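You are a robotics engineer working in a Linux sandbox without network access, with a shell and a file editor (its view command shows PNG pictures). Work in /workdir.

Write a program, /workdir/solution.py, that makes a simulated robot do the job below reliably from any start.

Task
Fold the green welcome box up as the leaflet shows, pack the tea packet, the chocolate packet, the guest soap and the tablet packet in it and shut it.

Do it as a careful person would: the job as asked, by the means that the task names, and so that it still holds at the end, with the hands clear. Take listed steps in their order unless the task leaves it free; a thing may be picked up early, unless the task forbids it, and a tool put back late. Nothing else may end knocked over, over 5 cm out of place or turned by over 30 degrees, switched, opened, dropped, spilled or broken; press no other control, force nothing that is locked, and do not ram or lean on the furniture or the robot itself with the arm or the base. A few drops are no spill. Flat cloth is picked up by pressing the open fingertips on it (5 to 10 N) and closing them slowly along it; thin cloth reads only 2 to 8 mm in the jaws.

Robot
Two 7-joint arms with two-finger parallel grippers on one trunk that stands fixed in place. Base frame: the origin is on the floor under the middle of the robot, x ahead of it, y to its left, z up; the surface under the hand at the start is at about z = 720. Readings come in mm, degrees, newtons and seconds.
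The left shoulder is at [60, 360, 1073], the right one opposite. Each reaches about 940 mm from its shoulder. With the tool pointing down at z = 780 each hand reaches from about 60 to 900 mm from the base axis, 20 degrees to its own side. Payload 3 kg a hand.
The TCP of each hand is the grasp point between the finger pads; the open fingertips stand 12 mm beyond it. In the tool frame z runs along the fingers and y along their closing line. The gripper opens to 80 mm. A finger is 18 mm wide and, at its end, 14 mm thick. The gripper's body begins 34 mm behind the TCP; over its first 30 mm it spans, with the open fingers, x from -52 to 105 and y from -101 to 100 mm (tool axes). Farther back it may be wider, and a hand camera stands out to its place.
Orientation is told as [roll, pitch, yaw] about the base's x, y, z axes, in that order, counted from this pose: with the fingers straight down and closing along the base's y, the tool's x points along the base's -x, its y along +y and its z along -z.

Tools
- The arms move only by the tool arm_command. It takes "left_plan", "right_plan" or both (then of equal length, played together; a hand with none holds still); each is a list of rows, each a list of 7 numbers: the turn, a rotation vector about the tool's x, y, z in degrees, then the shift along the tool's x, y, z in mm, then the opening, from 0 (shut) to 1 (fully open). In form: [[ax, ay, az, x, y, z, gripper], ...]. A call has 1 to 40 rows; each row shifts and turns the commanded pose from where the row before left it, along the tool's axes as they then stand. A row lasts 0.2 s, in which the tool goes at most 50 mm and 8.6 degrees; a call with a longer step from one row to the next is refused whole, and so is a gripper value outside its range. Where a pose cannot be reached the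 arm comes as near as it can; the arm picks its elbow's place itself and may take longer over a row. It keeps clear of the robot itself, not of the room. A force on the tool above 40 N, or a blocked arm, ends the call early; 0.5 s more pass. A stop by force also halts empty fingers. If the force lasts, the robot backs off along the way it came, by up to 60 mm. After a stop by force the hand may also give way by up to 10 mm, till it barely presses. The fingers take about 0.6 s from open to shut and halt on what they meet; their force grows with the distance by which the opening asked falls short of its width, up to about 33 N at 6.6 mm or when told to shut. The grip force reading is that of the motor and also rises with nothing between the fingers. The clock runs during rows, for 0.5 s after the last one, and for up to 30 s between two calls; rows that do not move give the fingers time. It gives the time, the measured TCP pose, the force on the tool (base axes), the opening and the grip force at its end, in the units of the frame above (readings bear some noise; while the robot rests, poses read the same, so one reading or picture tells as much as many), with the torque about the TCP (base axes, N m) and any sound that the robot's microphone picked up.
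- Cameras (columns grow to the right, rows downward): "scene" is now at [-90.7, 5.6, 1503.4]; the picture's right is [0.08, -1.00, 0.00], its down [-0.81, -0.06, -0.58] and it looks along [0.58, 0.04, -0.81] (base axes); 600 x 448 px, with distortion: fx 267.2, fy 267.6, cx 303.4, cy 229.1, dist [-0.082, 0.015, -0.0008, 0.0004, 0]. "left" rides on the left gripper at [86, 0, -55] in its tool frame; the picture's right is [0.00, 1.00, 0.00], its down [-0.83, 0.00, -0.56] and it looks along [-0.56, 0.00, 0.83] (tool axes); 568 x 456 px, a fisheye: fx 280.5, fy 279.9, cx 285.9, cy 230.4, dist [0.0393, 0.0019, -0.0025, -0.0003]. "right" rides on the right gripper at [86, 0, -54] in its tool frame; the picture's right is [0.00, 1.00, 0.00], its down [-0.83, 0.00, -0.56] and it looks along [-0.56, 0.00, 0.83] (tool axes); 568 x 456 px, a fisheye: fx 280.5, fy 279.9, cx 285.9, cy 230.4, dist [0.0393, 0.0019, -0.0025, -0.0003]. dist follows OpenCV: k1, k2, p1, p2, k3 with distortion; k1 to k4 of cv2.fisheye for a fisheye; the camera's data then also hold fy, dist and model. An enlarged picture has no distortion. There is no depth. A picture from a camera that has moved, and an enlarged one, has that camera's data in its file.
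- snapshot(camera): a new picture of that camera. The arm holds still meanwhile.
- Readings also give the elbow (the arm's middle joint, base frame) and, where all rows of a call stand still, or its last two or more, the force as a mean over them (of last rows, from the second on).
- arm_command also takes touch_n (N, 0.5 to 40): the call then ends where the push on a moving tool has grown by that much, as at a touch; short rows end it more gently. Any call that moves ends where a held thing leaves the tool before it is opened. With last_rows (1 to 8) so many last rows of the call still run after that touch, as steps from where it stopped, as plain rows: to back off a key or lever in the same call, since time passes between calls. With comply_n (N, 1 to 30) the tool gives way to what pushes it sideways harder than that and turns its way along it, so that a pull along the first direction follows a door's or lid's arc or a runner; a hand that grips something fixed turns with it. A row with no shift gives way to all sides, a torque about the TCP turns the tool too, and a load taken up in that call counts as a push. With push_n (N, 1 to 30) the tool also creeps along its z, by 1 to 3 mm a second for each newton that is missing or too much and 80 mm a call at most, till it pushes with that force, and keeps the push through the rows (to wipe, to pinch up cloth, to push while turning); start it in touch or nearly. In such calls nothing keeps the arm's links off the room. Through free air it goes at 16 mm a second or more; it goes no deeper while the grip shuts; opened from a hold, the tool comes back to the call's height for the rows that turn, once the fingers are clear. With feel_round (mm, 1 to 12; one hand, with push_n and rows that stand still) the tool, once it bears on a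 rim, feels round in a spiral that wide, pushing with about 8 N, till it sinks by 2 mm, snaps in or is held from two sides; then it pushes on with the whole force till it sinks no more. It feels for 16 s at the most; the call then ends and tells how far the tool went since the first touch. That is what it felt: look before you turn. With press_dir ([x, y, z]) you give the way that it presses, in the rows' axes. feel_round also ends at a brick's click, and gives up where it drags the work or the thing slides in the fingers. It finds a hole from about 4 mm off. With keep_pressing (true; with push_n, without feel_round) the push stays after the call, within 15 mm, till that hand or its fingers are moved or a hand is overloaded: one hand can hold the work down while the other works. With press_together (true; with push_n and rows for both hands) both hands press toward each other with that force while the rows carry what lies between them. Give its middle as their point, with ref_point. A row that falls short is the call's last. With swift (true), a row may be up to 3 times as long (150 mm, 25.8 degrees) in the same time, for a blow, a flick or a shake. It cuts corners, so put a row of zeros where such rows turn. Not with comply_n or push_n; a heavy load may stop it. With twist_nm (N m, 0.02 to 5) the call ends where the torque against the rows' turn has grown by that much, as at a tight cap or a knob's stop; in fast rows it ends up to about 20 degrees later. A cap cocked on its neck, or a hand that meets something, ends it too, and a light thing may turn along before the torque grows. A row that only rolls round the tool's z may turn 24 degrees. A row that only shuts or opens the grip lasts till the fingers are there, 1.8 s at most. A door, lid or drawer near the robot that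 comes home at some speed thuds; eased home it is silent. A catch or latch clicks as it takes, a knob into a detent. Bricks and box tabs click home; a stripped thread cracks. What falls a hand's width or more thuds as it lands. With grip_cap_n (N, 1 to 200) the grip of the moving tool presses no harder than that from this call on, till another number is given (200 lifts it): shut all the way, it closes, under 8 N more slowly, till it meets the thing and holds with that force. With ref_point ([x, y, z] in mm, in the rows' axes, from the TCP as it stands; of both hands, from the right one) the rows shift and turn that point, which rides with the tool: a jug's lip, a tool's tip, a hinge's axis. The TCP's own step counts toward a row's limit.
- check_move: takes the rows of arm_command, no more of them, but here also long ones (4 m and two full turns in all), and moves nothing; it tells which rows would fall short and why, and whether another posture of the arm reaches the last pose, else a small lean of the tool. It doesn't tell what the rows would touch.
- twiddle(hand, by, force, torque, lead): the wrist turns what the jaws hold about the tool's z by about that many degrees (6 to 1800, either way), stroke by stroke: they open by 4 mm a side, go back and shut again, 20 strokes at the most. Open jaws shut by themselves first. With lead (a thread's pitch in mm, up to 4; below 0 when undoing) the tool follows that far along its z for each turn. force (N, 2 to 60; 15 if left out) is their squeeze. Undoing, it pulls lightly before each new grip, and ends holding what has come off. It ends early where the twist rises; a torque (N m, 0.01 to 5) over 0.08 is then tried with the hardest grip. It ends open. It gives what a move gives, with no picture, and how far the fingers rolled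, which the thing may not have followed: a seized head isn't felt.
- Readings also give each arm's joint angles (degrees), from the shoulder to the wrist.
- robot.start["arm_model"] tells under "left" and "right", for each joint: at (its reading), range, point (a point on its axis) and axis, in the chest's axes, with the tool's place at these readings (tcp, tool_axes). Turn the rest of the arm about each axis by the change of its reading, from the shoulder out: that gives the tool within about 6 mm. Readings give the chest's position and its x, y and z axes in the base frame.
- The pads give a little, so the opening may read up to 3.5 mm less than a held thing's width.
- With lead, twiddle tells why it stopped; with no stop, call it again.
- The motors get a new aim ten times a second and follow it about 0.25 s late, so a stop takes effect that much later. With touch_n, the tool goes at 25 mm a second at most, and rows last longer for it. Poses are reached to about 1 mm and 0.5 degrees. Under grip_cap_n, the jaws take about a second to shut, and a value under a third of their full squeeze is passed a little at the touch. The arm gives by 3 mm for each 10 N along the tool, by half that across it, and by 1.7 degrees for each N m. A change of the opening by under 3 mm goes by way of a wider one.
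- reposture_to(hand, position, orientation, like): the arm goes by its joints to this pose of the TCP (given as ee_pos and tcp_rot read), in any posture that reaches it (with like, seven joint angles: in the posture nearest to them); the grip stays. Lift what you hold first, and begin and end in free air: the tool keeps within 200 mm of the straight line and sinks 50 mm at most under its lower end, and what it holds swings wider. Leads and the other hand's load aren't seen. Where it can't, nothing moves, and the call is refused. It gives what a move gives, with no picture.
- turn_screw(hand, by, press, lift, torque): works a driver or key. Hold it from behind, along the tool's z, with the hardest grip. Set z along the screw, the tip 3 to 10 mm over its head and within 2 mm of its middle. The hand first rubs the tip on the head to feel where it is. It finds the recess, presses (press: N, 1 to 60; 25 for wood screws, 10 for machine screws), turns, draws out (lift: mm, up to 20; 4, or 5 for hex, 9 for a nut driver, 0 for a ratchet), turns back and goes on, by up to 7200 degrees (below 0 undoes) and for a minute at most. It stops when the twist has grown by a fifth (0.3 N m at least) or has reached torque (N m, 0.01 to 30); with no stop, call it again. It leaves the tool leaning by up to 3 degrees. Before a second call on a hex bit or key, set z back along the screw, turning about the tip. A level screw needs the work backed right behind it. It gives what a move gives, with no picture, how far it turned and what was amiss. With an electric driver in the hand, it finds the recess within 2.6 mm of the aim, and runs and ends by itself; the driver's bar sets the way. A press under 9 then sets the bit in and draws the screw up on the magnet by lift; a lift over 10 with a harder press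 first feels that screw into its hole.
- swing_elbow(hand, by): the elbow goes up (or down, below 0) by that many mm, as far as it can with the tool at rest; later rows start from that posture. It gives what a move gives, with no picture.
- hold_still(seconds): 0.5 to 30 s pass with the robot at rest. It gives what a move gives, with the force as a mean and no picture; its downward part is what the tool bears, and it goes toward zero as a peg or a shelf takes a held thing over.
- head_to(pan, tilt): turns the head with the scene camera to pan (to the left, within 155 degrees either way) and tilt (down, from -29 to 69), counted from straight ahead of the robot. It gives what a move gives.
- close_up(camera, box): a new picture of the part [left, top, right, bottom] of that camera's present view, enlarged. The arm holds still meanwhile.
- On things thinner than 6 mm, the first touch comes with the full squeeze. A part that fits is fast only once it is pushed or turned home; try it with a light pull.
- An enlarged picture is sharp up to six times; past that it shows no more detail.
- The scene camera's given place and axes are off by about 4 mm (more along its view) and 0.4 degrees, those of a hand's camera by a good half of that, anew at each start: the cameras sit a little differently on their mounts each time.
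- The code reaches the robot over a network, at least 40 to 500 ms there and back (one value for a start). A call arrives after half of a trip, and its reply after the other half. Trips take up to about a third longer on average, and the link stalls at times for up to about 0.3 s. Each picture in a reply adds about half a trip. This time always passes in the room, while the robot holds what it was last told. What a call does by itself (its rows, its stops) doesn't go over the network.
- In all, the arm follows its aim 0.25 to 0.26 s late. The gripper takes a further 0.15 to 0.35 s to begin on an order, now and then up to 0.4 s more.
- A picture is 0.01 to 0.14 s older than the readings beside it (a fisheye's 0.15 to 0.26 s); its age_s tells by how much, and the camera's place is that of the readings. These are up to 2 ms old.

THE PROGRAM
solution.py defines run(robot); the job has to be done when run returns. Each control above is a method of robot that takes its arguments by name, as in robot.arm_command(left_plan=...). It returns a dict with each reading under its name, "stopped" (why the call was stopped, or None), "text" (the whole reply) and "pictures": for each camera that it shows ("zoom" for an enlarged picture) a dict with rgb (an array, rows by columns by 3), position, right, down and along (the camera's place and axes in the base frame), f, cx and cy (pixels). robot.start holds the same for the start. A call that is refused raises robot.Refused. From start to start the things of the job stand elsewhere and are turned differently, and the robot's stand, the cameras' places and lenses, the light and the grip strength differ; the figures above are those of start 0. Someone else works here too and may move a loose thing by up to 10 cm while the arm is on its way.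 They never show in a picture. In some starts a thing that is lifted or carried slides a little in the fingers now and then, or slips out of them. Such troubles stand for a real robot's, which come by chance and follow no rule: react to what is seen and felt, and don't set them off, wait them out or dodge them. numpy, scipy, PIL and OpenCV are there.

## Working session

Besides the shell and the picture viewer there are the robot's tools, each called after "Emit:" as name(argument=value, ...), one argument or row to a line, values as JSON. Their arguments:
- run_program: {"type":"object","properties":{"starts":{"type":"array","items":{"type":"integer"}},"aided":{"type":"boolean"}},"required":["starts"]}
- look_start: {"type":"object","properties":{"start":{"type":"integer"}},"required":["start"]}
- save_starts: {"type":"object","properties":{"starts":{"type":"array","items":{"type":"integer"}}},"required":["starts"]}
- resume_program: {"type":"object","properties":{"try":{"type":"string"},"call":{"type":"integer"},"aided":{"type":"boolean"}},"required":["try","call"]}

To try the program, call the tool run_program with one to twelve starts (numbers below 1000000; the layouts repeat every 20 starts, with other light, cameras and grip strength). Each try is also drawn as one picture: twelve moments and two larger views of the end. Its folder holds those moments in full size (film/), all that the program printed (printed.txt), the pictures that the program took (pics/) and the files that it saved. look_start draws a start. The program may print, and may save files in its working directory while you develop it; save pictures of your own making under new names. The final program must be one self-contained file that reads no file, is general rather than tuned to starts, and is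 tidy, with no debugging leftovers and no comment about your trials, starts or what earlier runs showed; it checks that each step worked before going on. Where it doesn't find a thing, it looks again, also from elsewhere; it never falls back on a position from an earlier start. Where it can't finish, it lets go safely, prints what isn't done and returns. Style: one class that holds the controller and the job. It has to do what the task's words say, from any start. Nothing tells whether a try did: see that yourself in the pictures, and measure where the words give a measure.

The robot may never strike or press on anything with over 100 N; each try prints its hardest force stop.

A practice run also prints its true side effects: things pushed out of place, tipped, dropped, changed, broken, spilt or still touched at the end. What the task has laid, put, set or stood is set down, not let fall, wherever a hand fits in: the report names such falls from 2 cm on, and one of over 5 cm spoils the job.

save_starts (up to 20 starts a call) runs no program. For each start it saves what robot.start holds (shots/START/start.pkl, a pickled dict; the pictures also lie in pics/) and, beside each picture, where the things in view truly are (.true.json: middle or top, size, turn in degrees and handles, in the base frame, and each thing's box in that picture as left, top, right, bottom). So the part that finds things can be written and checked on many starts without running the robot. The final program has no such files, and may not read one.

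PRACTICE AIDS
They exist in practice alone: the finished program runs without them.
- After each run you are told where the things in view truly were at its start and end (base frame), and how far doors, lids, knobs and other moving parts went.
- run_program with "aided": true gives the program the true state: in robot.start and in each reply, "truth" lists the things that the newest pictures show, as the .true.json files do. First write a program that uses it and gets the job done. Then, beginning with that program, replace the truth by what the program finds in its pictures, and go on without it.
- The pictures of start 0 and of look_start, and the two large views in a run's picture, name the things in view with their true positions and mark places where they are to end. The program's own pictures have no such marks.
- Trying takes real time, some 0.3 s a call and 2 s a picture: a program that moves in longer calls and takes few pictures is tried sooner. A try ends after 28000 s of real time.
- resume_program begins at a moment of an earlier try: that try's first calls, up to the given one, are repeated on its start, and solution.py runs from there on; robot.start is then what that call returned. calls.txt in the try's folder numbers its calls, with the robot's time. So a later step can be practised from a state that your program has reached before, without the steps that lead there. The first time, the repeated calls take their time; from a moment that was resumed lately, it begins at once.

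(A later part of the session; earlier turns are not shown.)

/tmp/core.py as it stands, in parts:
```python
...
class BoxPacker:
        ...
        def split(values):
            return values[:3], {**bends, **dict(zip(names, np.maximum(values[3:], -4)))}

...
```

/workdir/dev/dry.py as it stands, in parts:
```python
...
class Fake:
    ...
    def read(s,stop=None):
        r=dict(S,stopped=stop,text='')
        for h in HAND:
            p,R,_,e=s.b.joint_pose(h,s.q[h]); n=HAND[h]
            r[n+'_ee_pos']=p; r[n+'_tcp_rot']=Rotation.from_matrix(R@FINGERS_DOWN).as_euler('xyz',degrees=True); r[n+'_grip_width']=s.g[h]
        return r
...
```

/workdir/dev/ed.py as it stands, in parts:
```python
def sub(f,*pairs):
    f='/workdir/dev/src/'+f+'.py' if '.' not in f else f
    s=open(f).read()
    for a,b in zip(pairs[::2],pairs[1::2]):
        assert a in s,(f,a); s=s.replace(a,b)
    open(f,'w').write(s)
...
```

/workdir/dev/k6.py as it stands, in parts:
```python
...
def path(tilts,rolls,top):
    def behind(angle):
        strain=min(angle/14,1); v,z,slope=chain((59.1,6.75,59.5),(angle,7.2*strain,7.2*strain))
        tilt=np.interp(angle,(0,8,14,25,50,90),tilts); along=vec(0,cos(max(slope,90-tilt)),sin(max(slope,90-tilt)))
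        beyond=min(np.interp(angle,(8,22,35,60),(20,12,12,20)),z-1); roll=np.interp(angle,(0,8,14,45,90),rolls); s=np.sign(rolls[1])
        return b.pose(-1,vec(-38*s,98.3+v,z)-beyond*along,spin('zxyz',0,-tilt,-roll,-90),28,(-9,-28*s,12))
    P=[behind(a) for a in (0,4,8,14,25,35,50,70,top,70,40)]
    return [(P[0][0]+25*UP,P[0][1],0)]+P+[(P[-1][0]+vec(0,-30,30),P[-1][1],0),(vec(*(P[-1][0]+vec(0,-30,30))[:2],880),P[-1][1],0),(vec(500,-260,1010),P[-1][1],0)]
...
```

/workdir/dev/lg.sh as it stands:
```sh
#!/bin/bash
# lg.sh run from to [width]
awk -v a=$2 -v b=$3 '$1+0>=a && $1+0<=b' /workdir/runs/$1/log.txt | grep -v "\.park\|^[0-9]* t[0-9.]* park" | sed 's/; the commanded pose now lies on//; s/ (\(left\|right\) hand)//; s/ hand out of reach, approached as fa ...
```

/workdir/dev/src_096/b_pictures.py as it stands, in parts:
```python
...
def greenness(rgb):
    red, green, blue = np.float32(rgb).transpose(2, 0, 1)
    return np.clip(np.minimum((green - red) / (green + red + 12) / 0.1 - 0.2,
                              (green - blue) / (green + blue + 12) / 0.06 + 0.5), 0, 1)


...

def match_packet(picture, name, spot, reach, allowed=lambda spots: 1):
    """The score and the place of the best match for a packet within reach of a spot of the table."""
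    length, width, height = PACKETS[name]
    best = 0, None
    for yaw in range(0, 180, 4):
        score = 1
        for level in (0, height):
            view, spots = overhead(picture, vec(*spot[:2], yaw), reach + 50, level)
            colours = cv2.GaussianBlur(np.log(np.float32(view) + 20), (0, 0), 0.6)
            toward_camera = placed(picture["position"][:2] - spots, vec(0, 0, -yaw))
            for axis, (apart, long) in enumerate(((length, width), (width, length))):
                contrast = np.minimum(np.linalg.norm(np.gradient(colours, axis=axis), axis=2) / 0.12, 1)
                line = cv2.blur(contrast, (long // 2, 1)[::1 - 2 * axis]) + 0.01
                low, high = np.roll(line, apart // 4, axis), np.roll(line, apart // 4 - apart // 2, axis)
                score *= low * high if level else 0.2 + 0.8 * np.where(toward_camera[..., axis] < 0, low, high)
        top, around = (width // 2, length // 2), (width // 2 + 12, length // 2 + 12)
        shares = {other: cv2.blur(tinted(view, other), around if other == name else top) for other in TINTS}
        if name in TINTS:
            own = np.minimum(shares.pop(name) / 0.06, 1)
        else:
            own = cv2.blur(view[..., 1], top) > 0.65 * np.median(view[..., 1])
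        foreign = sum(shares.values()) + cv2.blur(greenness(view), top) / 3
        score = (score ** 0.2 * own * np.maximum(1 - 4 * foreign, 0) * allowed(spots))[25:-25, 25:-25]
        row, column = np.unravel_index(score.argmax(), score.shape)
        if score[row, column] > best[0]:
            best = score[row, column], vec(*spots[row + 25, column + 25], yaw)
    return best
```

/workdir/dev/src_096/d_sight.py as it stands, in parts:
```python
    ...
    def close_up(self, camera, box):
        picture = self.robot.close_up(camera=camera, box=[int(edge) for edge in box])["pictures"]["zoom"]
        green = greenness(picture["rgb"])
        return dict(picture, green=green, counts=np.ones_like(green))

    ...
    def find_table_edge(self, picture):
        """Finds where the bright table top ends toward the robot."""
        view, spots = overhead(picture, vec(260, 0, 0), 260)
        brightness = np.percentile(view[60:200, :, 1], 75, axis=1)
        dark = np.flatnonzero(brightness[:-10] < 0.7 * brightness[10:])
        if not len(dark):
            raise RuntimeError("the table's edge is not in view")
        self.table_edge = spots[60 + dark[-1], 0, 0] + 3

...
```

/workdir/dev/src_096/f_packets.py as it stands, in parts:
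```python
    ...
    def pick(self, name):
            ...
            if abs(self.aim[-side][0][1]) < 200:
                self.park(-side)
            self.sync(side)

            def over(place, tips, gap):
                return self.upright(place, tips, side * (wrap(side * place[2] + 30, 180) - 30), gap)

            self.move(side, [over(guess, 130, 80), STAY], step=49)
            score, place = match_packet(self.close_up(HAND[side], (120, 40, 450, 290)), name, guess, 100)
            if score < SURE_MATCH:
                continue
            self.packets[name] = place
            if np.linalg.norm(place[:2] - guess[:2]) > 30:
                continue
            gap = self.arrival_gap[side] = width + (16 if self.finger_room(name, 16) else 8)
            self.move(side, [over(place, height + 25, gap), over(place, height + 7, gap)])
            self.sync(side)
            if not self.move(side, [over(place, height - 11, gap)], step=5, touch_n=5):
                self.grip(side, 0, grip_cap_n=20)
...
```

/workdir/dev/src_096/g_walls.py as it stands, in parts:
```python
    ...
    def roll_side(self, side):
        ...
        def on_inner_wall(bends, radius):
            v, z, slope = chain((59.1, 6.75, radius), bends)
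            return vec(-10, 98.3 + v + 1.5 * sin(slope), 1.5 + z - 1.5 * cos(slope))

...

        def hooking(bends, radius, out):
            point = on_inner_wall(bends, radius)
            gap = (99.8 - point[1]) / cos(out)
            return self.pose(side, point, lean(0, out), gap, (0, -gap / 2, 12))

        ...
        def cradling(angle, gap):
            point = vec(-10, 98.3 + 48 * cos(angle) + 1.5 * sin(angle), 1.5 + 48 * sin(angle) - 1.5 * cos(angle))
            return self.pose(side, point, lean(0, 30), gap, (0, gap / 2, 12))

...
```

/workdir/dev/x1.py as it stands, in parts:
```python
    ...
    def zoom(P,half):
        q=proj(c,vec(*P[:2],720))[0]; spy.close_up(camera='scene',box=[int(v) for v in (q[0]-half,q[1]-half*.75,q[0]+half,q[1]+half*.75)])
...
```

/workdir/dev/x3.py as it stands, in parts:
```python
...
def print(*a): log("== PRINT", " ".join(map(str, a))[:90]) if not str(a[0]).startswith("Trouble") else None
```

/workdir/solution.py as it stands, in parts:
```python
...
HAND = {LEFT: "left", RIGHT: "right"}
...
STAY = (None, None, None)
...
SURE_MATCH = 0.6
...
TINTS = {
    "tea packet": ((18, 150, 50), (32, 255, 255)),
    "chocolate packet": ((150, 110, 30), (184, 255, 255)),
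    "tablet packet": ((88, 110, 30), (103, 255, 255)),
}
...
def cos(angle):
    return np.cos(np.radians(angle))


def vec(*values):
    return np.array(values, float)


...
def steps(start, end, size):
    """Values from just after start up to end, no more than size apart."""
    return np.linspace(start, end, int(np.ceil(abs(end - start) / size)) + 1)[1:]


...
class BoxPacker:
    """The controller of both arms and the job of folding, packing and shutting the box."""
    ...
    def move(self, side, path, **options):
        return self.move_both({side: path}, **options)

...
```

```bash
cd /workdir/dev; grep -h "== END" ../runs/096*/log.txt ../runs/095*/log.txt; ./lg.sh 096_start64 300 322 230; echo; ./lg.sh 096_start64 378 406 230; diff src_094/g_walls.py src/g_walls.py
```

```text
== END t1028 real 2036
== END t1026 real 1936
== END t1238 real 2360
== END t475 real 804
== END t1207 real 2209
== END t1044 real 1930
== END t1073 real 2135
== END t1722 real 2732
== END t1140 real 1314
== END t970 real 1143
== END t975 real 1178
== END t884 real 1051
== END t1147 real 1336
== END t988 real 1205
== END t1349 real 1458
300 brace r[160.9 -50.1 191.3] F[0 0 1] g0.0 bawa:66 frwa:82 lebaea:77 lefrea:79 leouwa:48 li:4 B(504,0,0)
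301 brace r[52.7 -49.9 196.9] F[0 1 0] g0.0 bawa:89 frwa:82 lebaea:85 lefrea:79 leouwa:47 li:7 B(504,0,0)
302 brace l[-55.5 61.3 27.4] F[-2 0 4] g2.7 bawa:89 frwa:92 lebaea:86 lefrea:88 leouwa:47 li:8 B(505,-1,0)
303 press l[-55 61 26.8] F[-6 3 16] g2.7 bawa:89 frwa:92 lebaea:86 lefrea:88 leouwa:47 li:8 B(506,-1,0)
304 brace r[100.9 -50.9 195.4] F[0 0 -1] g0.0 bawa:89 frwa:92 lebaea:85 lefrea:88 leouwa:47 li:5 B(506,-1,0)
305 brace r[1.4 -199.1 260 ] F[0 0 1] g0.0 bawa:89 frwa:92 lebaea:86 lefrea:88 leouwa:47 li:5 rifrea:88 B(507,-1,0)
307 reposture r[470.7 -289.6 1010 ] F[1 0 0] g0.0 J[11 -18 -1 148 -1 50 11] bawa:89 frwa:92 lebaea:86 lefrea:88 leouwa:47 li:5 rifrea:88 B(507,-1,0)
308 reposture r[495.3 -259.6 1010 ] F[-1 0 -1] g0.0 J[-44 -20 49 142 42 58 -22] bawa:89 frwa:92 lebaea:86 lefrea:88 leouwa:47 li:5 rifrea:88 B(507,-1,0)
309 reach r[-8.7 -252 66 ] F[-1 1 1] g52.4 J[-34 24 42 147 18 14 -13] bawa:89 frwa:92 lebaea:86 lefrea:88 leouwa:47 B(507,-1,0)
310 t822.6 roll_side r[-9.4 -236.3 34.9] F[0 -1 0] g52.4 bawa:89 frwa:92 lebaea:86 lefrea:88 leouwa:47 riouwa:48 B(507,-1,0)
311 t828.5 roll_side r[-9.3 -78.7 64.8] F[1 2 2] g48.6 frwa:92 lefrea:88 leouwa:47 ribaea:90 rifrea:90 riinwa:11 riouwa:90 riwato:67 B(507,-1,0)
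312 t830.3 roll_side r[-10.4 -91.8 66.4] F[1 0 3] g19.9 frwa:92 lefrea:88 leouwa:47 ribaea:89 rifrea:89 riinwa:8 riouwa:87 riwato:65 B(507,0,0)
313 t832.6 roll_side r[-9.5 -95.1 63.5] F[2 -1 2] g20.3 STOP 8: F passed its limit at 40 N (the reading frwa:91 lefrea:88 leouwa:47 ribaea:89 rifrea:89 riinwa:5 riouwa:88 riwato:71 B(508,0,0)
314 withdraw r[-9.9 -96 63.4] F[0 -2 1] g52.2 frwa:91 lefrea:88 leouwa:47 ribaea:90 rifrea:90 riinwa:7 riouwa:90 riwato:64 B(508,0,1)
315 withdraw r[-10.5 -118.9 128.8] F[-1 0 0] g52.3 frwa:91 lebaea:84 lefrea:87 leouwa:47 rifrea:88 riwato:38 B(509,0,0)
317 reposture r[469.9 -290.2 1010 ] F[0 0 -1] g52.3 J[11 -18 -2 148 -1 50 10] bawa:87 frwa:91 lebaea:84 lefrea:87 leouwa:47 li:5 rifrea:88 B(509,0,0)
318 ease l[-53.2 61.6 26.6] F[-1 -1 3] g2.7 bawa:87 frwa:91 lebaea:84 lefrea:87 leouwa:47 li:5 rifrea:88 B(508,0,0)
319 withdraw l[-53.2 61.6 26.6] F[-1 -1 4] g37.7 bawa:87 frwa:83 lebaea:84 lefrea:82 leouwa:47 li:5 rifrea:81 B(508,0,0)
320 withdraw l[-52.9 96.6 86.1] F[0 0 0] g37.7 bawa:78 frwa:74 lebaea:77 lefrea:75 leouwa:47 li:5 B(508,0,0)
322 reposture l[470 289.6 1009.9] F[-1 1 0] g37.7 J[12 -18 -2 148 -1 50 10] lefrea:75 leouwa:47 rifrea:76 riouwa:52 riwato:38 B(508,0,0)

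378 brace r[100.3 -49.6 194.1] F[0 0 0] g0.1 bawa:90 frwa:92 lebaea:86 lefrea:88 leouwa:43 li:5 B(506,-3,0)
379 brace r[0.2 -200.5 261.9] F[-1 0 1] g0.1 bawa:90 frwa:92 lebaea:87 lefrea:88 leouwa:43 li:4 rifrea:88 B(506,-3,0)
381 reposture r[469.9 -290.3 1010.2] F[1 0 0] g0.1 J[11 -18 -2 148 0 50 10] bawa:90 frwa:92 lebaea:88 lefrea:88 leouwa:43 li:4 rifrea:88 B(506,-3,0)
382 reposture r[495.1 -189.9 1010 ] F[0 0 0] g0.1 J[-47 -20 57 141 56 60 -25] bawa:90 frwa:92 lebaea:88 lefrea:88 leouwa:43 li:4 rifrea:88 B(506,-3,0)
383 reach r[-6.9 -116.8 82.7] F[-1 0 1] g80.1 J[-28 32 51 142 30 9 -12] frwa:92 lebaea:89 lefrea:88 leouwa:43 ribaea:86 rifrea:88 riouwa:47 riwato:64 B(506,-3,0)
384 t972.7 roll_side r[-9 -101.7 52.4] F[0 0 1] g80.1 frwa:92 lebaea:89 lefrea:88 leouwa:43 ribaea:86 rifrea:88 riouwa:48 riwato:73 B(506,-3,0)
385 t975.1 roll_side r[-8.3 -78.8 64.1] F[2 -8 0] g67.8 frwa:92 lebaea:90 lefrea:88 leouwa:43 ribaea:89 rifrea:89 riouwa:81 riwato:76 B(507,-2,1)
386 t976.9 roll_side r[-9.7 -90.6 63.7] F[3 -1 0] g63.8 frwa:92 lebaea:91 lefrea:88 leouwa:43 ribaea:88 rifrea:89 riinwa:6 riouwa:67 riwato:94 B(506,-4,0,t2)
387 t979.1 roll_side r[-9.3 -92.9 54.5] F[-1 -2 13] g63.4 frwa:92 lebaea:91 lefrea:88 leouwa:43 ribaea:88 rifrea:89 riinwa:9 riouwa:67 riwato:94 B(506,-4,0)
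388 t982.2 roll_side r[-8.9 -82.8 30.8] F[3 -4 6] g45.4 frwa:92 lebaea:91 lefrea:88 leouwa:44 ribaea:89 rifrea:89 riinwa:135 riouwa:86 riwato:-6 B(506,-4,0)
389 t983.9 roll_side r[-9.8 -91.3 20.9] F[3 -6 1] g24.2 frwa:92 lebaea:89 lefrea:88 leouwa:44 ribaea:90 rifrea:90 riinwa:122 riouwa:90 riwato:37 B(506,-4,0)
390 t986.1 roll_side r[-10.1 -97 23.1] F[2 -5 -3] g8.7 frwa:92 lebaea:89 lefrea:88 leouwa:44 ribaea:90 rifrea:90 riinwa:122 riouwa:90 riwato:57 B(506,-2,0)
391 t987.3 roll_side r[-9.9 -96.7 23 ] F[3 -10 -2] g9.5 frwa:92 lebaea:89 lefrea:88 leouwa:44 ribaea:90 rifrea:90 riinwa:121 riouwa:90 riwato:58 B(506,-2,0)
392 t989.9 roll_side r[-8.7 -96.1 18.2] F[-4 -15 27] g9.6 frwa:92 lebaea:90 lefrea:88 leouwa:44 ribaea:90 rifrea:90 riinwa:114 riouwa:90 riwato:65 B(506,-1,0)
393 t991.1 roll_side r[-8.7 -96.2 18.2] F[3 -11 3] g9.1 frwa:92 lebaea:90 lefrea:88 leouwa:44 ribaea:90 rifrea:90 riinwa:114 riouwa:90 riwato:66 B(506,-1,0)
394 t993.9 roll_side r[-8.4 -96 17.9] F[-6 -16 28] g9.5 frwa:92 lebaea:90 lefrea:87 leouwa:44 ribaea:90 rifrea:90 riinwa:111 riouwa:90 riwato:68 B(506,-1,0)
395 t995.1 roll_side r[-8.4 -96.1 17.9] F[3 -10 2] g9.4 frwa:92 lebaea:90 lefrea:87 leouwa:44 ribaea:90 rifrea:90 riinwa:112 riouwa:90 riwato:68 B(506,-1,0)
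396 t998.6 roll_side r[-7.8 -95.2 15.6] F[-4 -13 28] g10.4 heard: click, click frwa:91 lebaea:90 lefrea:87 leouwa:44 ribaea:90 rifrea:90 riinwa:90 riouwa:90 riwato:90 B(506,-1,0)
397 t999.8 roll_side r[-7.8 -95.6 15.7] F[4 -9 4] g9.5 frwa:91 lebaea:91 lefrea:87 leouwa:44 ribaea:90 rifrea:90 riinwa:91 riouwa:90 riwato:90 B(506,-1,0)
398 withdraw r[-10.4 -91.9 15.8] F[1 0 3] g47.4 frwa:91 lebaea:91 lefrea:87 leouwa:44 ribaea:90 rifrea:90 riinwa:91 riouwa:90 riwato:90 B(507,-1,0)
399 withdraw r[-10.6 -92.6 84.7] F[0 0 0] g47.4 frwa:91 lebaea:91 lefrea:87 leouwa:44 ribaea:90 rifrea:90 riinwa:91 riouwa:90 riwato:89 B(507,-2,1)
400 ease l[-54.8 60.1 26.5] F[-1 2 5] g2.7 frwa:91 lebaea:92 lefrea:87 leouwa:44 ribaea:90 rifrea:90 riinwa:91 riouwa:90 riwato:89 B(507,-3,1)
401 withdraw l[-54.3 60.4 26.9] F[0 1 2] g35.6 frwa:91 lebaea:86 lefrea:87 leouwa:44 ribaea:90 rifrea:90 riinwa:91 riouwa:90 riwato:89 B(508,-3,1)
402 withdraw l[-52.5 100.4 93.2] F[0 0 -1] g35.6 lefrea:87 leouwa:44 ribaea:90 rifrea:90 riinwa:91 riouwa:90 riwato:89 B(509,-2,0)
146,147c146,149
<         self.reach(side, self.front_pose(side, 100, 38, angle), "inward pinch" if self.is_raised(side) else "pinch")
<         self.move(side, [self.front_pose(side, radius + 8, 38, angle), STAY], step=15)
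---
>         position, axes, gap = self.front_pose(side, 100, 38, angle)
>         outside = self.toward(side, (0, 50 if self.packed else 0, 0))  # round the flap
>         self.reach(side, (position + outside, axes, gap), "inward pinch" if self.is_raised(side) else "pinch")
>         self.move(side, [self.front_pose(side, radius + 12, 38, angle), STAY], step=15)
232c234,236
<         """Rolls the inner wall over the ears and down into the box, until its tabs click home."""
---
>         """Rolls the inner wall over the ears and down into the box, until its tabs click home.
> 
>         The top crease is bent first, from close by: left stiff, it would keep the tabs out of their slots."""
251c255,260
<         if -side in self.locked:
---
>         def cradling(angle, gap):
>             point = vec(-10, 98.3 + 48 * cos(angle) + 1.5 * sin(angle), 1.5 + 48 * sin(angle) - 1.5 * cos(angle))
>             return self.pose(side, point, lean(0, 30), gap, (0, gap / 2, 12))
> 
>         outer = self.bends["outer", side]
>         if self.locked or outer > 80:
256,259c265,273
<         angle = np.clip(self.bends["outer", side] - 20, 26, 40)
<         position, axes, gap = start = pushing((angle, 0, 0), 43)
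<         self.reach(side, (position + self.toward(side, (0, 15, 30)), axes, gap), "roll")
<         self.move(side, [start], step=15)
---
>         angle = np.clip(outer - 20, 26, 40)
>         if self.bends["top", side] + self.bends["inner", side] > 40:
>             path = [cradling(bend, 80) for bend in (angle + 8, 60, 75, 90)] + [cradling(90, 55), STAY]
>         else:
>             path = [pushing(bends, 43) for bends in ((angle, 0, 0), (angle + 9, 1, 1), (50, 4, 4), (65, 8, 8),
>                                                      (80, 10, 10), (92, 12, 12), (92, 30, 15))]
>             path += [pushing((92, 45, 18), 47), hooking((90, 60, 20), 39, 20), STAY]
>         self.reach(side, (path[0][0] + self.toward(side, (0, 15, 30)), *path[0][1:]), "roll")
>         self.move(side, path[:1], step=15)
261,266c275,280
<         self.move(side, [pushing(bends, 43) for bends in ((angle + 9, 1, 1), (50, 4, 4), (65, 8, 8), (80, 10, 10), (92, 12, 12),
<                                                           (92, 30, 15))]
<                   + [pushing((92, 45, 18), 47), hooking((90, 60, 20), 39, 20), STAY], step=10)
<         self.move(side, [hooking((90, 70, 30), 41, 17), hooking((90, 80, 40), 42, 10), hooking((90, 88, 50), 42, 3),
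<                          STAY], step=10)
<         self.clicks = 0
---
>         self.move(side, path[1:], step=10)
>         self.bends.update({("top", side): 48, ("inner", side): 40})
>         self.move(side, [hooking((90, 62, 14), 12, 20), STAY, STAY], step=4)
>         self.move(side, [hooking((90, 88, 14), 11, 20), hooking((90, 114, 14), 10, 20), STAY, STAY], step=3)
>         self.move(side, [hooking((90, 98, 25), 26, 15), hooking((90, 94, 38), 42, 9), hooking((90, 90, 50), 42, 3),
>                          STAY], step=4, turn=3)
268,269c282,284
<         z = 24
<         for _ in range(5):
---
>         for z in (24, 26, 28, 30):
>             self.move(side, [squeezing(13, z, 0, 0), STAY, STAY, squeezing(12, z + 1, 2, 0), STAY,
>                              squeezing(11, z + 1, 0, 0), STAY], step=3, turn=2)
272,275c287,288
<             width = min(self.gap(side), 20)
<             self.move(side, [squeezing(width, z, 0, 0), STAY, squeezing(width - 2, z + 1, 4, 0), STAY,
<                              squeezing(width - 3, z + 1, 0, 0), STAY], step=3, turn=2)
<             z = self.part_at(side)[2]
---
>         else:
>             raise RuntimeError("the inner wall does not come up to the ears")
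277,279c290,301
<         self.move(side, [squeezing(self.gap(side), z, 0, 0), STAY, STAY], grip_cap_n=12)
<         self.push(side, [STAY] * 10, 28, -UP)
<         self.push(side, [STAY] * 3, 3, -UP)
---
>         self.move(side, [squeezing(self.gap(side), self.part_at(side)[2], 0, 0), STAY, STAY], grip_cap_n=10)
>         for rocking in (0, 2, 4):
>             axes, along = self.aim[side][1], self.axes()[:, 0]
>             rock = [(None, Rotation.from_rotvec(turn * rocking * along, degrees=True).as_matrix() @ axes, None)
>                     for turn in (1, 1, -1, -1, 0)]
>             self.push(side, [STAY] * 5 + rock, 28 + rocking / 2, -UP, turn=2)
>             self.push(side, [STAY] * 3, 3, -UP)
>             if self.clicks > 1:
>                 break
>         if self.clicks:
>             self.locked.add(side)
>             self.clicks = 0
```

```bash
cd /workdir/dev; for s in 68 79; do grep '^==' ../runs/096_start$s/log.txt | cut -c4-170 | head -48; done
```

```text
  see [393.7 -61.1  23.1] err [0.7 0.9 0.1] 
  head error [ 3.7  0.4 -3.5  0.4 -0.1 -0.3]
  edge 359 leaflet [ 780.7 -176.8] 1.0
STEP make room call 14 t24 real 42 clicks 0
  packets tea [511. 258.  92.] cho [726. 280. 112.] tab [ 700. -162.   24.] gue [ 559. -303.  108.]
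  packets tea [512. 334.   0.] cho [722. 332.   0.] tab [ 660. -334.    0.] gue [ 570. -334.    0.]
  see [393.4 -61.   23.1] err [0.4 1.  0.1] 
STEP make room call 67 t163 real 405 clicks 0
  TROUBLE RuntimeError: stopped in row 13 (left hand): the force on the tool passed its limit at 40 N (the readings are from after the stop); the commanded pose is now
  see [439.4 -34.   12. ] err [ 0.4 -0.   0. ] 
STEP make room call 83 t194 real 448 clicks 0
  see [482.9  -2.3   0.3] err [-0.1 -0.3  0.3] 
STEP make room call 97 t222 real 492 clicks 0
  see [483.8  -0.9   0.1] err [-0.2  0.1  0.1] 
STEP make room call 110 t243 real 519 clicks 0
  see [484.1  -0.4   0. ] err [ 0.1 -0.4  0. ] 
STEP make room call 123 t264 real 544 clicks 0
  see [483.7  -0.6   0.1] err [-0.3 -0.6  0.1] 
STEP make room call 136 t285 real 571 clicks 0
  see [484.3  -1.1   0.1] err [-0.7 -0.1  0.1] 
STEP make room call 148 t307 real 599 clicks 0
  see [484.1  -0.7  -0. ] err [-0.9 -0.7 -0. ] 
STEP make room call 161 t328 real 625 clicks 0
  see [484.3  -1.   -0. ] err [-0.7  0.  -0. ] 
STEP make room call 174 t349 real 652 clicks 0
  see [484.3  -0.8  -0.1] err [-0.7 -0.8 -0.1] 
STEP make room call 187 t370 real 678 clicks 0
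  see [484.4  -0.3  -0.1] err [-0.6 -0.3 -0.1] 
STEP make room call 200 t391 real 701 clicks 0
  see [484.4  -0.6  -0.2] err [-0.6 -0.6 -0.2] 
STEP make room call 213 t413 real 728 clicks 0
  see [484.2  -0.6  -0.2] err [-0.8 -0.6 -0.2] 
STEP make room call 226 t433 real 753 clicks 0
  see [484.3  -0.7  -0.2] err [-0.7 -0.7 -0.2] 
STEP make room call 239 t454 real 779 clicks 0
  see [484.5  -0.5  -0.3] err [-0.5 -0.5 -0.3] 
PRINT Not done: make room, lift the front edge, fold the front wall, fold the back wall, fold th
END t475 real 804
  see [388.3 -46.8 335.7] err [ 0.3 -0.8 -0.3] 
  head error [ 2.   1.6 -3.5  0.2  0.  -0.1]
  edge 225 leaflet [ 720.4 -296.6] -3.0
STEP make room call 15 t28 real 49 clicks 0
  packets tea [750.   4.  36.] cho [569. 206.  16.] tab [ 560. -309.   60.] gue [ 461. -317.   28.]
  packets tea [750.   4.  36.] cho [572. 332.   0.] tab [ 574. -334.    0.] gue [ 460. -315.   28.]
  packets tea [749.   5.  36.] cho [572. 332.   0.] tab [ 572. -334.    0.] gue [ 461. -317.   28.]
  packets tea [749.   5.  36.] cho [572. 332.   0.] tab [ 572. -334.    0.] gue [ 460. -315.   28.]
  packets tea [750.   4.  36.] cho [572. 334.   0.] tab [ 572. -334.    0.] gue [ 460. -315.   28.]
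  packets tea [751.   6.  32.] cho [574. 332.   0.] tab [ 572. -334.    0.] gue [ 460. -315.   28.]
  TROUBLE RuntimeError: could not pick up the tea packet
  see [388.2 -46.7 -24.4] err [ 0.2 -0.7 -0.4] 
STEP make room call 79 t309 real 689 clicks 0
  packets tea [750.   4.  36.] cho [572. 332.   0.] tab [ 574. -334.    0.] gue [ 460. -315.   28.]
  packets tea [751.   6.  32.] cho [574. 332.   0.] tab [ 574. -334.    0.] gue [ 460. -315.   28.]
  packets tea [751.   6.  32.] cho [572. 332.   0.] tab [ 572. -334.    0.] gue [ 460. -315.   28.]
  packets tea [751.   6.  32.] cho [574. 332.   0.] tab [ 572. -334.    0.] gue [ 460. -315.   28.]
  packets tea [751.   6.  32.] cho [572. 332.   0.] tab [ 572. -334.    0.] gue [ 461. -317.   28.]
  packets tea [751.   6.  32.] cho [574. 332.   0.] tab [ 572. -334.    0.] gue [ 460. -315.   28.]
  TROUBLE RuntimeError: could not pick up the tea packet
  see [388.3 -46.8 -24.4] err [ 0.3 -0.8 -0.4] 
STEP make room call 121 t537 real 1083 clicks 0
  packets tea [749.   5.  36.] cho [572. 332.   0.] tab [ 572. -334.    0.] gue [ 460. -315.   28.]
  packets tea [751.   6.  32.] cho [574. 332.   0.] tab [ 572. -334.    0.] gue [ 461. -317.   28.]
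  packets tea [749.   5.  36.] cho [572. 332.   0.] tab [ 572. -334.    0.] gue [ 460. -315.   28.]
  packets tea [749.   5.  36.] cho [572. 332.   0.] tab [ 572. -334.    0.] gue [ 460. -315.   28.]
  packets tea [751.   6.  32.] cho [572. 332.   0.] tab [ 572. -334.    0.] gue [ 460. -315.   28.]
  packets tea [750.   4.  36.] cho [572. 332.   0.] tab [ 574. -334.    0.] gue [ 460. -315.   28.]
  TROUBLE RuntimeError: could not pick up the tea packet
  see [388.2 -46.9 -24.3] err [ 0.2 -0.9 -0.3] 
STEP make room call 163 t764 real 1423 clicks 0
  packets tea [750.   4.  36.] cho [572. 332.   0.] tab [ 572. -334.    0.] gue [ 460. -315.   28.]
  packets tea [750.   4.  36.] cho [574. 332.   0.] tab [ 572. -334.    0.] gue [ 460. -315.   28.]
  packets tea [751.   6.  32.] cho [572. 334.   0.] tab [ 574. -334.    0.] gue [ 460. -315.   28.]
  packets tea [751.   6.  32.] cho [572. 332.   0.] tab [ 572. -334.    0.] gue [ 460. -315.   28.]
  packets tea [750.   4.  36.] cho [572. 332.   0.] tab [ 572. -334.    0.] gue [ 460. -315.   28.]
  packets tea [751.   6.  32.] cho [572. 332.   0.] tab [ 572. -334.    0.] gue [ 460. -315.   28.]
  TROUBLE RuntimeError: could not pick up the tea packet
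  see [388.1 -46.9 -24.4] err [ 0.1 -0.9 -0.4] 
STEP make room call 205 t996 real 1759 clicks 0
  packets tea [750.   4.  36.] cho [572. 334.   0.] tab [ 572. -334.    0.] gue [ 460. -315.   28.]
  packets tea [750.   4.  36.] cho [572. 332.   0.] tab [ 572. -334.    0.] gue [ 460. -315.   28.]
  packets tea [750.   4.  36.] cho [572. 332.   0.] tab [ 572. -334.    0.] gue [ 460. -315.   28.]
  packets tea [750.   4.  36.] cho [572. 332.   0.] tab [ 572. -334.    0.] gue [ 460. -315.   28.]
  packets tea [750.   4.  36.] cho [572. 334.   0.] tab [ 572. -334.    0.] gue [ 461. -317.   28.]
  packets tea [750.   4.  36.] cho [574. 332.   0.] tab [ 574. -334.    0.] gue [ 460. -315.   28.]
  TROUBLE RuntimeError: could not pick up the tea packet
  see [388.4 -46.7 -24.3] err [ 0.4 -0.7 -0.3] 
```

```bash
cd /workdir/dev; ls ../runs/096_start68/pics | head -8; ls ../runs/096_start79/pics | sed -n 1,60p | grep png | tr '\n' ' '; ./lg.sh 096_start79 40 56 170; head -c 900 ../runs/096_start68/calls.txt; for s in 42 44 46 53 49; do echo "-- $s"; grep -h "roll_side" ../runs/095_start$s/log.txt | grep -o "^[0-9]* \|F\[[^]]*\]\|heard[^:]*: [a-z, ]*k\| [lr][ei]\(inwa\|wato\):[-0-9]*" | tr -d '\n' | sed 's/  */ /g; s/inwa/I/g; s/wato/T/g' | cut -c1-900; echo; done; ls -d ../runs/* | sed 's/.*\///; s/_.*//' | uniq -c | sort -n | tail -3
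```

```text
000_left.json
000_left.png
000_right.json
000_right.png
000_scene.json
000_scene.png
005_scene.json
005_scene.png
000_left.png 000_right.png 000_scene.png 006_scene.png 007_zoom.png 008_zoom.png 011_zoom.png 014_zoom.png 016_zoom.png 022_zoom.png 024_zoom.png 027_zoom.png 032_zoom.png 040_zoom.png 045_zoom.png 053_zoom.png 059_zoom.png 060_zoom.png 063_zoom.png 066_zoom.png 067_zoom.png 070_zoom.png 073_zoom.png 074_zoom.png 077_zoom.png 080_zoom.png 081_zoom.png 084_zoom.png 087_zoom.png 088_zoom.png 40 pick l[311.9 189.9 129.9] F[0 0 0] g79.9 B(388,-46,-24)
41 close_up left make_room.pick
43 reposture l[430.6 350 1130.4] F[0 -1 0] g79.9 J[3 -34 -2 142 -1 71 2] B(388,-46,-24)
45 reposture r[430.2 -350.3 1130.5] F[-1 -1 -1] g41.4 J[3 -34 -2 142 -1 71 2] B(388,-46,-24)
46 close_up scene make_room.head_views
47 close_up scene make_room.head_views
48 pick l[305.7 198.1 131.5] F[0 0 -1] g79.9 B(388,-46,-24)
49 close_up left make_room.pick
51 reposture l[429.9 350 1130 ] F[0 0 0] g79.9 J[3 -34 -2 143 -1 71 2] B(388,-46,-24)
52 close_up scene make_room.head_views
53 close_up scene make_room.head_views
54 pick l[307.4 198.7 129.9] F[0 1 0] g79.9 B(388,-46,-24)
55 close_up left make_room.pick
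1 2.2 s reposture_to
2 4.4 s reposture_to
3 5.6 s head_to
4 5.7 s snapshot
5 5.9 s close_up
6 7.0 s close_up
7 10.0 s arm_command
8 10.1 s close_up
9 16.2 s arm_command
10 16.3 s close_up
11 19.1 s reposture_to
12 19.2 s close_up
13 21.8 s reposture_to
14 23.9 s reposture_to
15 25.4 s reposture_to
16 26.9 s reposture_to
17 27.0 s close_up
18 27.3 s close_up
19 57.8 s arm_command
20 58.0 s close_up
21 60.0 s arm_command
22 61.5 s arm_command
23 63.3 s arm_command
24 63.5 s close_up
25 67.0 s arm_command
26 69.6 s arm_command
27 70.8 s arm_command
28 72.5 s arm_command
29 75.1 s arm_command
30 75.2 s close_up
31 77.2 s arm_command
32 78.7 s arm_command
33 80.5 s arm_command
34 80.7 s close_up
35 83.4 s arm_command
36 86.0 s arm_command
37 87.3 s arm_command
38 88.9 s arm_command
39 92.0 s arm_command
40 92.1 s close_up
41 94.1 s arm_command
42 95.8 s arm_command
43 97.4 s arm_command
44 97-- 42
270 F[-0. 0. 0.]271 F[-1. 0. 1.]272 F[1. 0. 0.]273 F[ 0. 0. -0.]274 F[ 0. -0. 2.]275 F[ 1. 0. -1.]276 F[ 0. -2. 3.]277 F[ 1. -1. 2.]278 F[-0. 0. 0.]279 F[-0. -0. 1.]280 F[ 1. -1. 2.]281 F[ 0. -0. 0.]282 F[-1. -0. 1.]283 F[-0. 0. 1.]284 F[-0. 0. 0.]285 F[-3. -0. 4.]286 F[-4. 1. 11.]287 F[ 1. 0. -0.]288 F[ 0. -0. 0.]289 F[ 0. -0. -0.]290 F[-0. 1. 0.]291 F[0. 0. 0.]292 F[0. 0. 0.]293 F[-0. 0. 1.]294 F[1. 0. 2.] riI:11 riT:66295 F[-1. 2. 2.] riI:40 riT:99296 F[1. 4. 2.] riI:60 riT:99297 F[-1. -4. 0.] riI:110 riT:70298 F[-1. -1. 1.] riI:109 riT:71299 F[-8. -7. 27.]heard: click, click riI:92 riT:89300 F[ 1. -3. 2.] riI:91 riT:89301 F[ 0. -0. 4.] riI:91 riT:89302 F[ 0. 0. -0.] riI:91 riT:88303 F[2. 0. 7.] riI:91 riT:88304 F[ 0. -1. 1.] riI:91 riT:88305 F[ 0. -0. -0.] riI:91 riT:88311 F[ 0. -0. 1.] riI:91 riT:88312 F[0. 0. 1.] riI:91 riT:88313 F[-0. -0. -0.] riI:91 riT:88314 F[0. 0. 1.] riI:91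 r

-- 44
269 F[ 0. 0. -0.]270 F[ 1. 0. -0.]271 F[ 0. 1. -0.]272 F[ 0. -0. 0.]273 F[-1. 0. -0.]274 F[0. 0. 0.]275 F[ 0. -0. 1.]276 F[0. 0. 0.]277 F[-1. -0. 1.]278 F[-0. -0. -0.]279 F[ 2. -1. 3.]280 F[-0. -0. -0.]281 F[0. 1. 0.]282 F[-0. -1. 2.]283 F[ 1. -0. -0.]284 F[-2. -0. 2.]285 F[-4. 0. 13.]286 F[ 0. 0. -0.]287 F[-0. 0. 0.]288 F[1. 0. 1.]289 F[-1. 0. -0.]290 F[-0. 0. 0.]291 F[-0. 0. 1.]292 F[ 0. -0. 0.]293 F[ 0. -0. 2.] riI:13 riT:65294 F[0. 1. 0.] riI:72 riT:69295 F[1. 2. 1.] riI:86 riT:76296 F[ 0. -4. -2.] riI:114 riT:66297 F[-1. 1. -1.] riI:113 riT:66298 F[-8. -3. 30.] riI:112 riT:68299 F[1. 2. 3.] riI:112 riT:68300 F[ 0. -0. 5.] riI:90 riT:67301 F[-0. 1. -1.] riI:65 riT:39302 F[1. 0. 4.] riI:65 riT:39303 F[ 1. -0. 1.] riI:65 riT:39304 F[-0. 0. 0.] riI:65 riT:39330 F[-1. -0. 0.] riI:37 riT:41331 F[ 0. 0. -0.]332 F[-0. -1. 0.]333 F[ 0. -0. -0.]334 F[-0. 0. 6.]335 F[-2. 0. 7.]336 F[-2. 2. 12.

-- 46
256 F[ 0. -0. 1.]257 F[-0. -0. 0.]258 F[ 0. -0. 1.]259 F[-0. 0. -0.]260 F[0. 2. 3.]261 F[ 1. -0. 0.]262 F[-1. -1. 2.]263 F[ 0. -1. 4.]264 F[-0. 1. -1.]265 F[0. 0. 1.]266 F[0. 1. 2.]267 F[-1. -1. -0.]268 F[ 0. 0. -0.]269 F[0. 0. 0.]270 F[-0. -0. 1.]271 F[-2. 0. 3.]272 F[-3. 3. 14.]273 F[-0. 0. 0.]274 F[ 0. 0. -0.]275 F[ 1. -0. 1.]276 F[-1. -0. 0.]277 F[-0. -1. 0.]278 F[-0. 1. -0.]279 F[-1. 1. 0.]280 F[ 1. -0. 2.] riI:12 riT:64281 F[0. 1. 2.] riI:68 riT:73282 F[-0. 1. -1.] riI:88 riT:76283 F[ 0. -1. -3.] riI:115 riT:65284 F[ 1. 4. -0.] riI:114 riT:65285 F[-5. -4. 26.] riI:111 riT:69286 F[3. 2. 1.] riI:111 riT:69287 F[0. 0. 2.] riI:93 riT:63288 F[-0. 0. -0.] riI:65 riT:40289 F[ 1. -1. 5.] riI:65 riT:40290 F[-0. 0. 1.] riI:65 riT:40291 F[0. 0. 0.] riI:65 riT:40317 F[ 0. 0. -0.] riI:46 riT:41318 F[-0. -0. 1.]319 F[ 0. -0. -0.]320 F[ 0. -0. 0.]321 F[ 2. 1. 12.]322 F[-2. -2. 8.]323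 F[-3. -1. 17

-- 53
267 F[ 0. 1. -0.]268 F[ 0. -0. 0.]269 F[-1. 0. 1.]270 F[ 0. -0. -1.]271 F[-1. 1. 1.]272 F[ 1. -1. 2.]273 F[0. 0. 1.]274 F[-1. -0. 0.]275 F[0. 0. 0.]276 F[ 0. 0. -1.]277 F[2. 0. 2.]278 F[-1. 0. 0.]279 F[0. 1. 1.]280 F[-0. 0. 0.]281 F[ 0. -0. 0.]282 F[-3. -0. 3.]283 F[-4. 4. 13.]284 F[-1. -1. -0.]285 F[-0. 0. 0.]286 F[ 0. -1. -0.]287 F[ 0. 0. -1.]288 F[-0. 0. -0.]289 F[-0. 0. -1.]290 F[0. 0. 1.]291 F[0. 1. 1.] riI:12 riT:66292 F[1. 2. 1.] riI:72 riT:70293 F[ 0. 3. -0.] riI:92 riT:70294 F[-1. -4. -3.] riI:113 riT:66295 F[-1. -1. -2.] riI:113 riT:66296 F[-6. -7. 29.] riI:112 riT:68297 F[ 2. -2. 3.] riI:112 riT:68298 F[-0. 0. 1.] riI:96 riT:60299 F[-1. 0. -0.] riI:65 riT:38300 F[1. 1. 4.] riI:65 riT:38301 F[-0. -0. 6.] riI:65 riT:38302 F[-1. -0. -0.] riI:65 riT:38329 F[1. 0. 0.] riI:20 riT:38330 F[-0. -0. -0.]331 F[ 0. -0. 0.]332 F[-0. 0. -0.]333 F[ 1. -0. 4.]334 F[-1. -0. 7.]335 F[-2. -0. 12

-- 49
289 F[-0. 0. 0.]290 F[-0. -0. -0.]291 F[-1. 0. 0.]292 F[-0. 0. 0.]293 F[-1. 1. 2.]294 F[ 0. -0. -0.]295 F[0. 2. 3.]296 F[1. 2. 7.]297 F[-0. 0. 1.]298 F[-0. 0. 1.]299 F[-0. -0. 3.]300 F[0. 0. 1.]301 F[ 1. 0. -0.]302 F[ 0. -0. 0.]303 F[ 1. -0. 1.]304 F[-3. -0. 5.]305 F[-3. 1. 14.]306 F[1. 1. 1.]307 F[-0. -0. 0.]308 F[ 2. 0. -0.]309 F[0. 0. 1.]310 F[1. 1. 1.]311 F[-1. 0. 0.]312 F[0. 0. 1.]313 F[ 0. -0. 2.] riI:11 riT:64314 F[0. 2. 1.] riI:55 riT:83315 F[ 1. 3. -1.] riI:64 riT:96316 F[ 1. -0. 0.] riI:104 riT:76327 F[-0. -0. 0.] riI:103 riT:76328 F[-0. 0. -0.] riI:103 riT:76329 F[ 1. 0. -1.] riI:103 riT:76330 F[ 0. -1. -1.] riI:103 riT:76331 F[0. 1. 1.] riI:103 riT:76332 F[ 1. 0. -0.] riI:103 riT:76333 F[-0. 0. 2.] riI:103 riT:76334 F[-3. -2. 13.] riI:103 riT:76335 F[0. 0. 0.] riI:103 riT:76336 F[-0. -0. 1.] riI:103 riT:76337 F[-0. 0. -0.] riI:103 riT:76338 F[-2. 1.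 1.] leI:11 leT:67 riI:103 

      4 087
      7 095
      8 096
```

```bash
cd /workdir/dev; python3 - <<'E'
from PIL import Image
import glob
a=sorted(glob.glob('../runs/096_start68/pics/*.png')); b=sorted(glob.glob('../runs/096_start79/pics/*.png'))
print([x.split('/')[-1] for x in a[:6]])
import json,re
log=open('../runs/096_start79/log.txt').read()
sel=[a[0] if 'scene' in a[0] else a[1]]
sel=[x for x in a if 'scene' in x][:1]+[x for x in a if 'zoom' in x][:1]
z=[x for x in b if 'zoom' in x]
print([x.split('/')[-1] for x in z[:22]])
ims=[Image.open(x).convert('RGB').resize((600,450)) for x in sel+z[11:15]]
W=Image.new('RGB',(1800,900))
for i,im in enumerate(ims): W.paste(im,(i%3*600,i//3*450))
W.save('/tmp/v.png')
E
```

```text
['000_left.png', '000_right.png', '000_scene.png', '005_scene.png', '006_zoom.png', '007_zoom.png']
['007_zoom.png', '008_zoom.png', '011_zoom.png', '014_zoom.png', '016_zoom.png', '022_zoom.png', '024_zoom.png', '027_zoom.png', '032_zoom.png', '040_zoom.png', '045_zoom.png', '053_zoom.png', '059_zoom.png', '060_zoom.png', '063_zoom.png', '066_zoom.png', '067_zoom.png', '070_zoom.png', '073_zoom.png', '074_zoom.png', '077_zoom.png', '080_zoom.png']
```

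View /tmp/v.png

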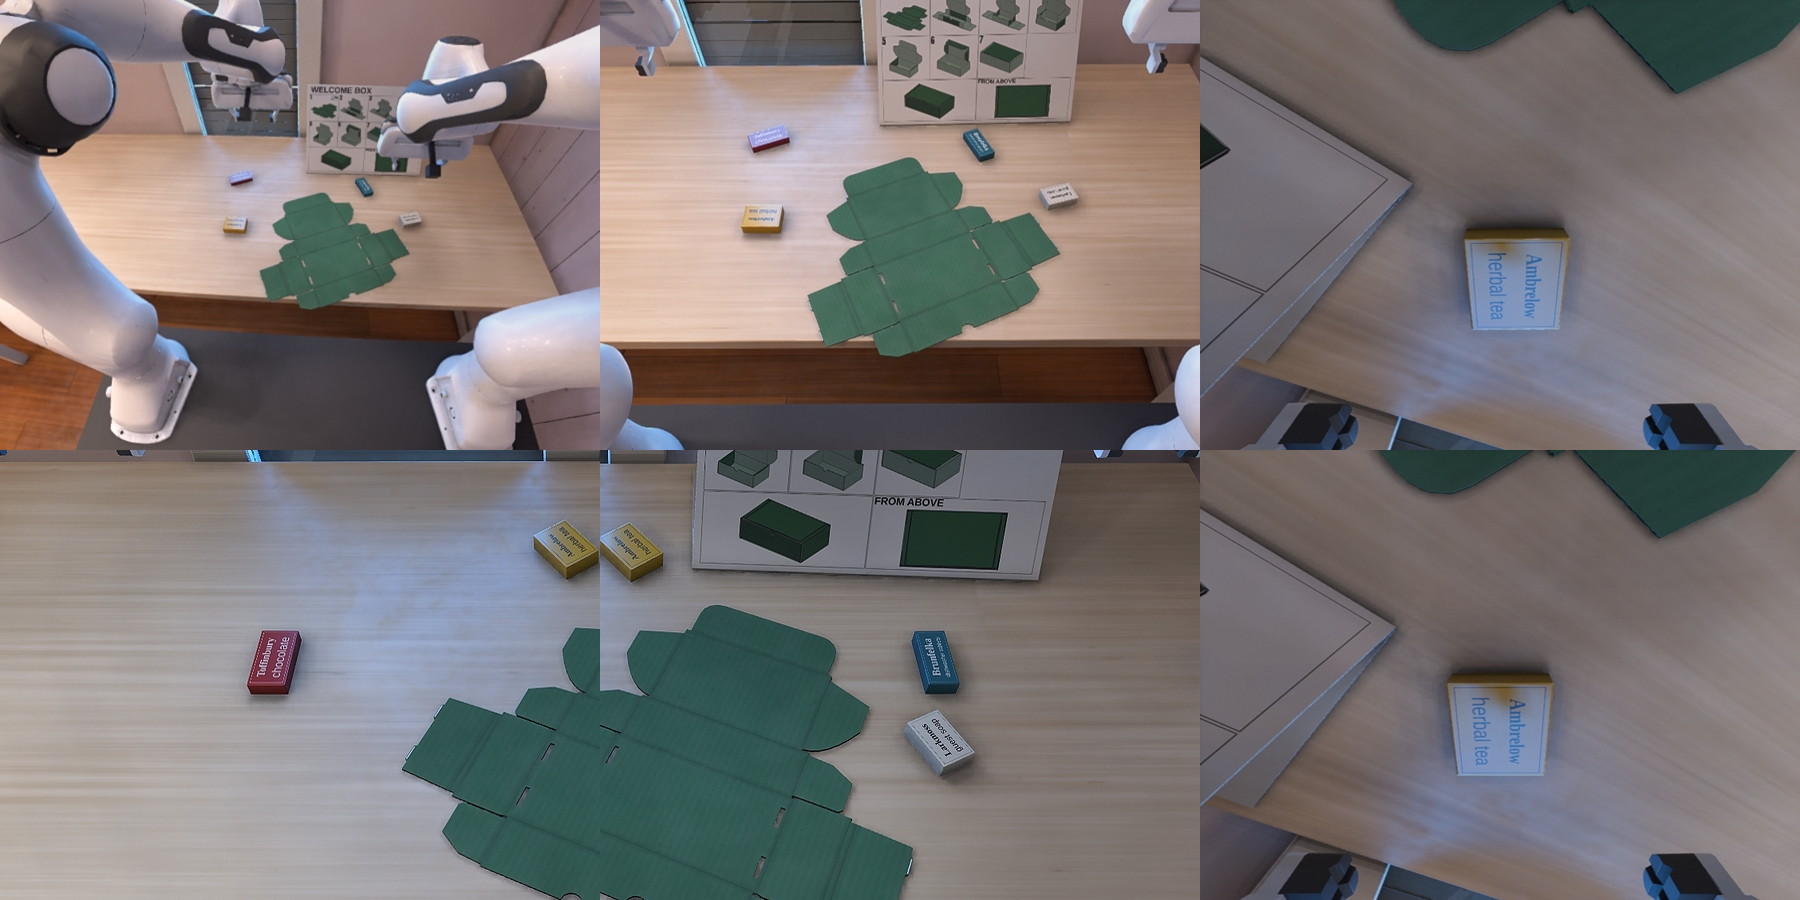

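```bash
cd /workdir/dev; cat ed.py | head -20; python3 - <<'E'
from ed import *
sub('g_walls.py','''        def hooking(bends, radius, out):
            point = on_inner_wall(bends, radius)
            gap = (99.8 - point[1]) / cos(out)
''','''        def hooking(bends, radius, out, clearance=0):
            point = on_inner_wall(bends, radius)
            gap = (99.8 + clearance - point[1]) / cos(out)
''','''            path = [cradling(bend, 80) for bend in (angle + 8, 60, 75, 90)] + [cradling(90, 55), STAY]
''','''            path = [cradling(bend, 80) for bend in (angle + 8, 60, 75, 90)]
            path += [cradling(90, gap) for gap in steps(80, 44, 4)] + [STAY] * 3
''','''        self.move(side, [hooking((90, 62, 14), 12, 20), STAY, STAY], step=4)
        self.move(side, [hooking((90, 88, 14), 11, 20), hooking((90, 114, 14), 10, 20), STAY, STAY], step=3)
''','''        self.move(side, [hooking((90, 62, 14), 14, 20, 9), STAY, STAY], step=4)
        self.move(side, [hooking((90, 92, 14), 13, 20, 9), hooking((90, 92, 14), 13, 20, 1), STAY, STAY, STAY,
                         hooking((90, 114, 14), 12, 20), STAY, STAY], step=3, touch_n=22)
''')
sub('d_sight.py','''        brightness = np.percentile(view[60:200, :, 1], 75, axis=1)
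''','''        brightness = np.nanpercentile(np.where(greenness(view) < 0.3, view[..., 1], np.nan)[60:200], 75, axis=1)
''')
sub('b_pictures.py','allowed=lambda spots: 1):','allowed=lambda spots: 1, by_colour=True):',
'''        if name in TINTS:
            own =''','''        if not by_colour:
            own, shares = 1, {other: share for other, share in shares.items() if other != name}
        elif name in TINTS:
            own =''')
sub('f_packets.py','''            score, place = match_packet(self.close_up(HAND[side], (120, 40, 450, 290)), name, guess, 100)
            if score < SURE_MATCH:
''','''            picture = self.close_up(HAND[side], (120, 40, 450, 290))
            score, place = match_packet(picture, name, guess, 100)
            if score < SURE_MATCH:  # glare may have washed its colour out
                score, place = match_packet(picture, name, guess, 16, by_colour=False)
            if score < SURE_MATCH:
''')
E
./mk2.sh; cat > t30.py <<'E'
import sys,json,glob,time; sys.path.insert(0,'/workdir')
from solution import *
from PIL import Image
def load(p):
    d=json.load(open(p.replace('.png','.json'))); r={k:(np.array(v) if isinstance(v,list) else v) for k,v in d.items()}
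    r['rgb']=np.array(Image.open(p).convert('RGB')); return r
for n in ('053','063'):
    p=load('/workdir/runs/096_start79/pics/%s_zoom.png'%n); t=time.time()
    print(match_packet(p,'tea packet',vec(750,4,36),16,by_colour=False), match_packet(p,'tea packet',vec(680,60,36),16,by_colour=False), time.time()-t)
class B: pass
for d in sorted(glob.glob('/workdir/runs/09[56]_*')):
    p=load(sorted(glob.glob(d+'/pics/*zoom.png'))[0]); b=B(); BoxPacker.find_table_edge(b,p); print(d[-7:],b.table_edge,end='; ')
E
python3 t30.py
```

```text
def sub(f,*pairs):
    f='/workdir/dev/src/'+f+'.py' if '.' not in f else f
    s=open(f).read()
    for a,b in zip(pairs[::2],pairs[1::2]):
        assert a in s,(f,a); s=s.replace(a,b)
    open(f,'w').write(s)
def between(f,a,b,new):
    f='/workdir/dev/src/'+f+'.py' if '.' not in f else f; s=open(f).read(); i=s.index(a); j=s.index(b,i) if b else len(s)
    open(f,'w').write(s[:i]+new+s[j:])
Traceback (most recent call last):
  File "<stdin>", line 2, in <module>
  File "/workdir/dev/ed.py", line 3, in sub
    s=open(f).read()
      ~~~~^^^
FileNotFoundError: [Errno 2] No such file or directory: 'g_walls.py'
Traceback (most recent call last):
  File "/workdir/dev/t30.py", line 9, in <module>
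    print(match_packet(p,'tea packet',vec(750,4,36),16,by_colour=False), match_packet(p,'tea packet',vec(680,60,36),16,by_colour=False), time.time()-t)
          ~~~~~~~~~~~~^^^^^^^^^^^^^^^^^^^^^^^^^^^^^^^^^^^^^^^^^^^^^^^^^
TypeError: match_packet() got an unexpected keyword argument 'by_colour'
```

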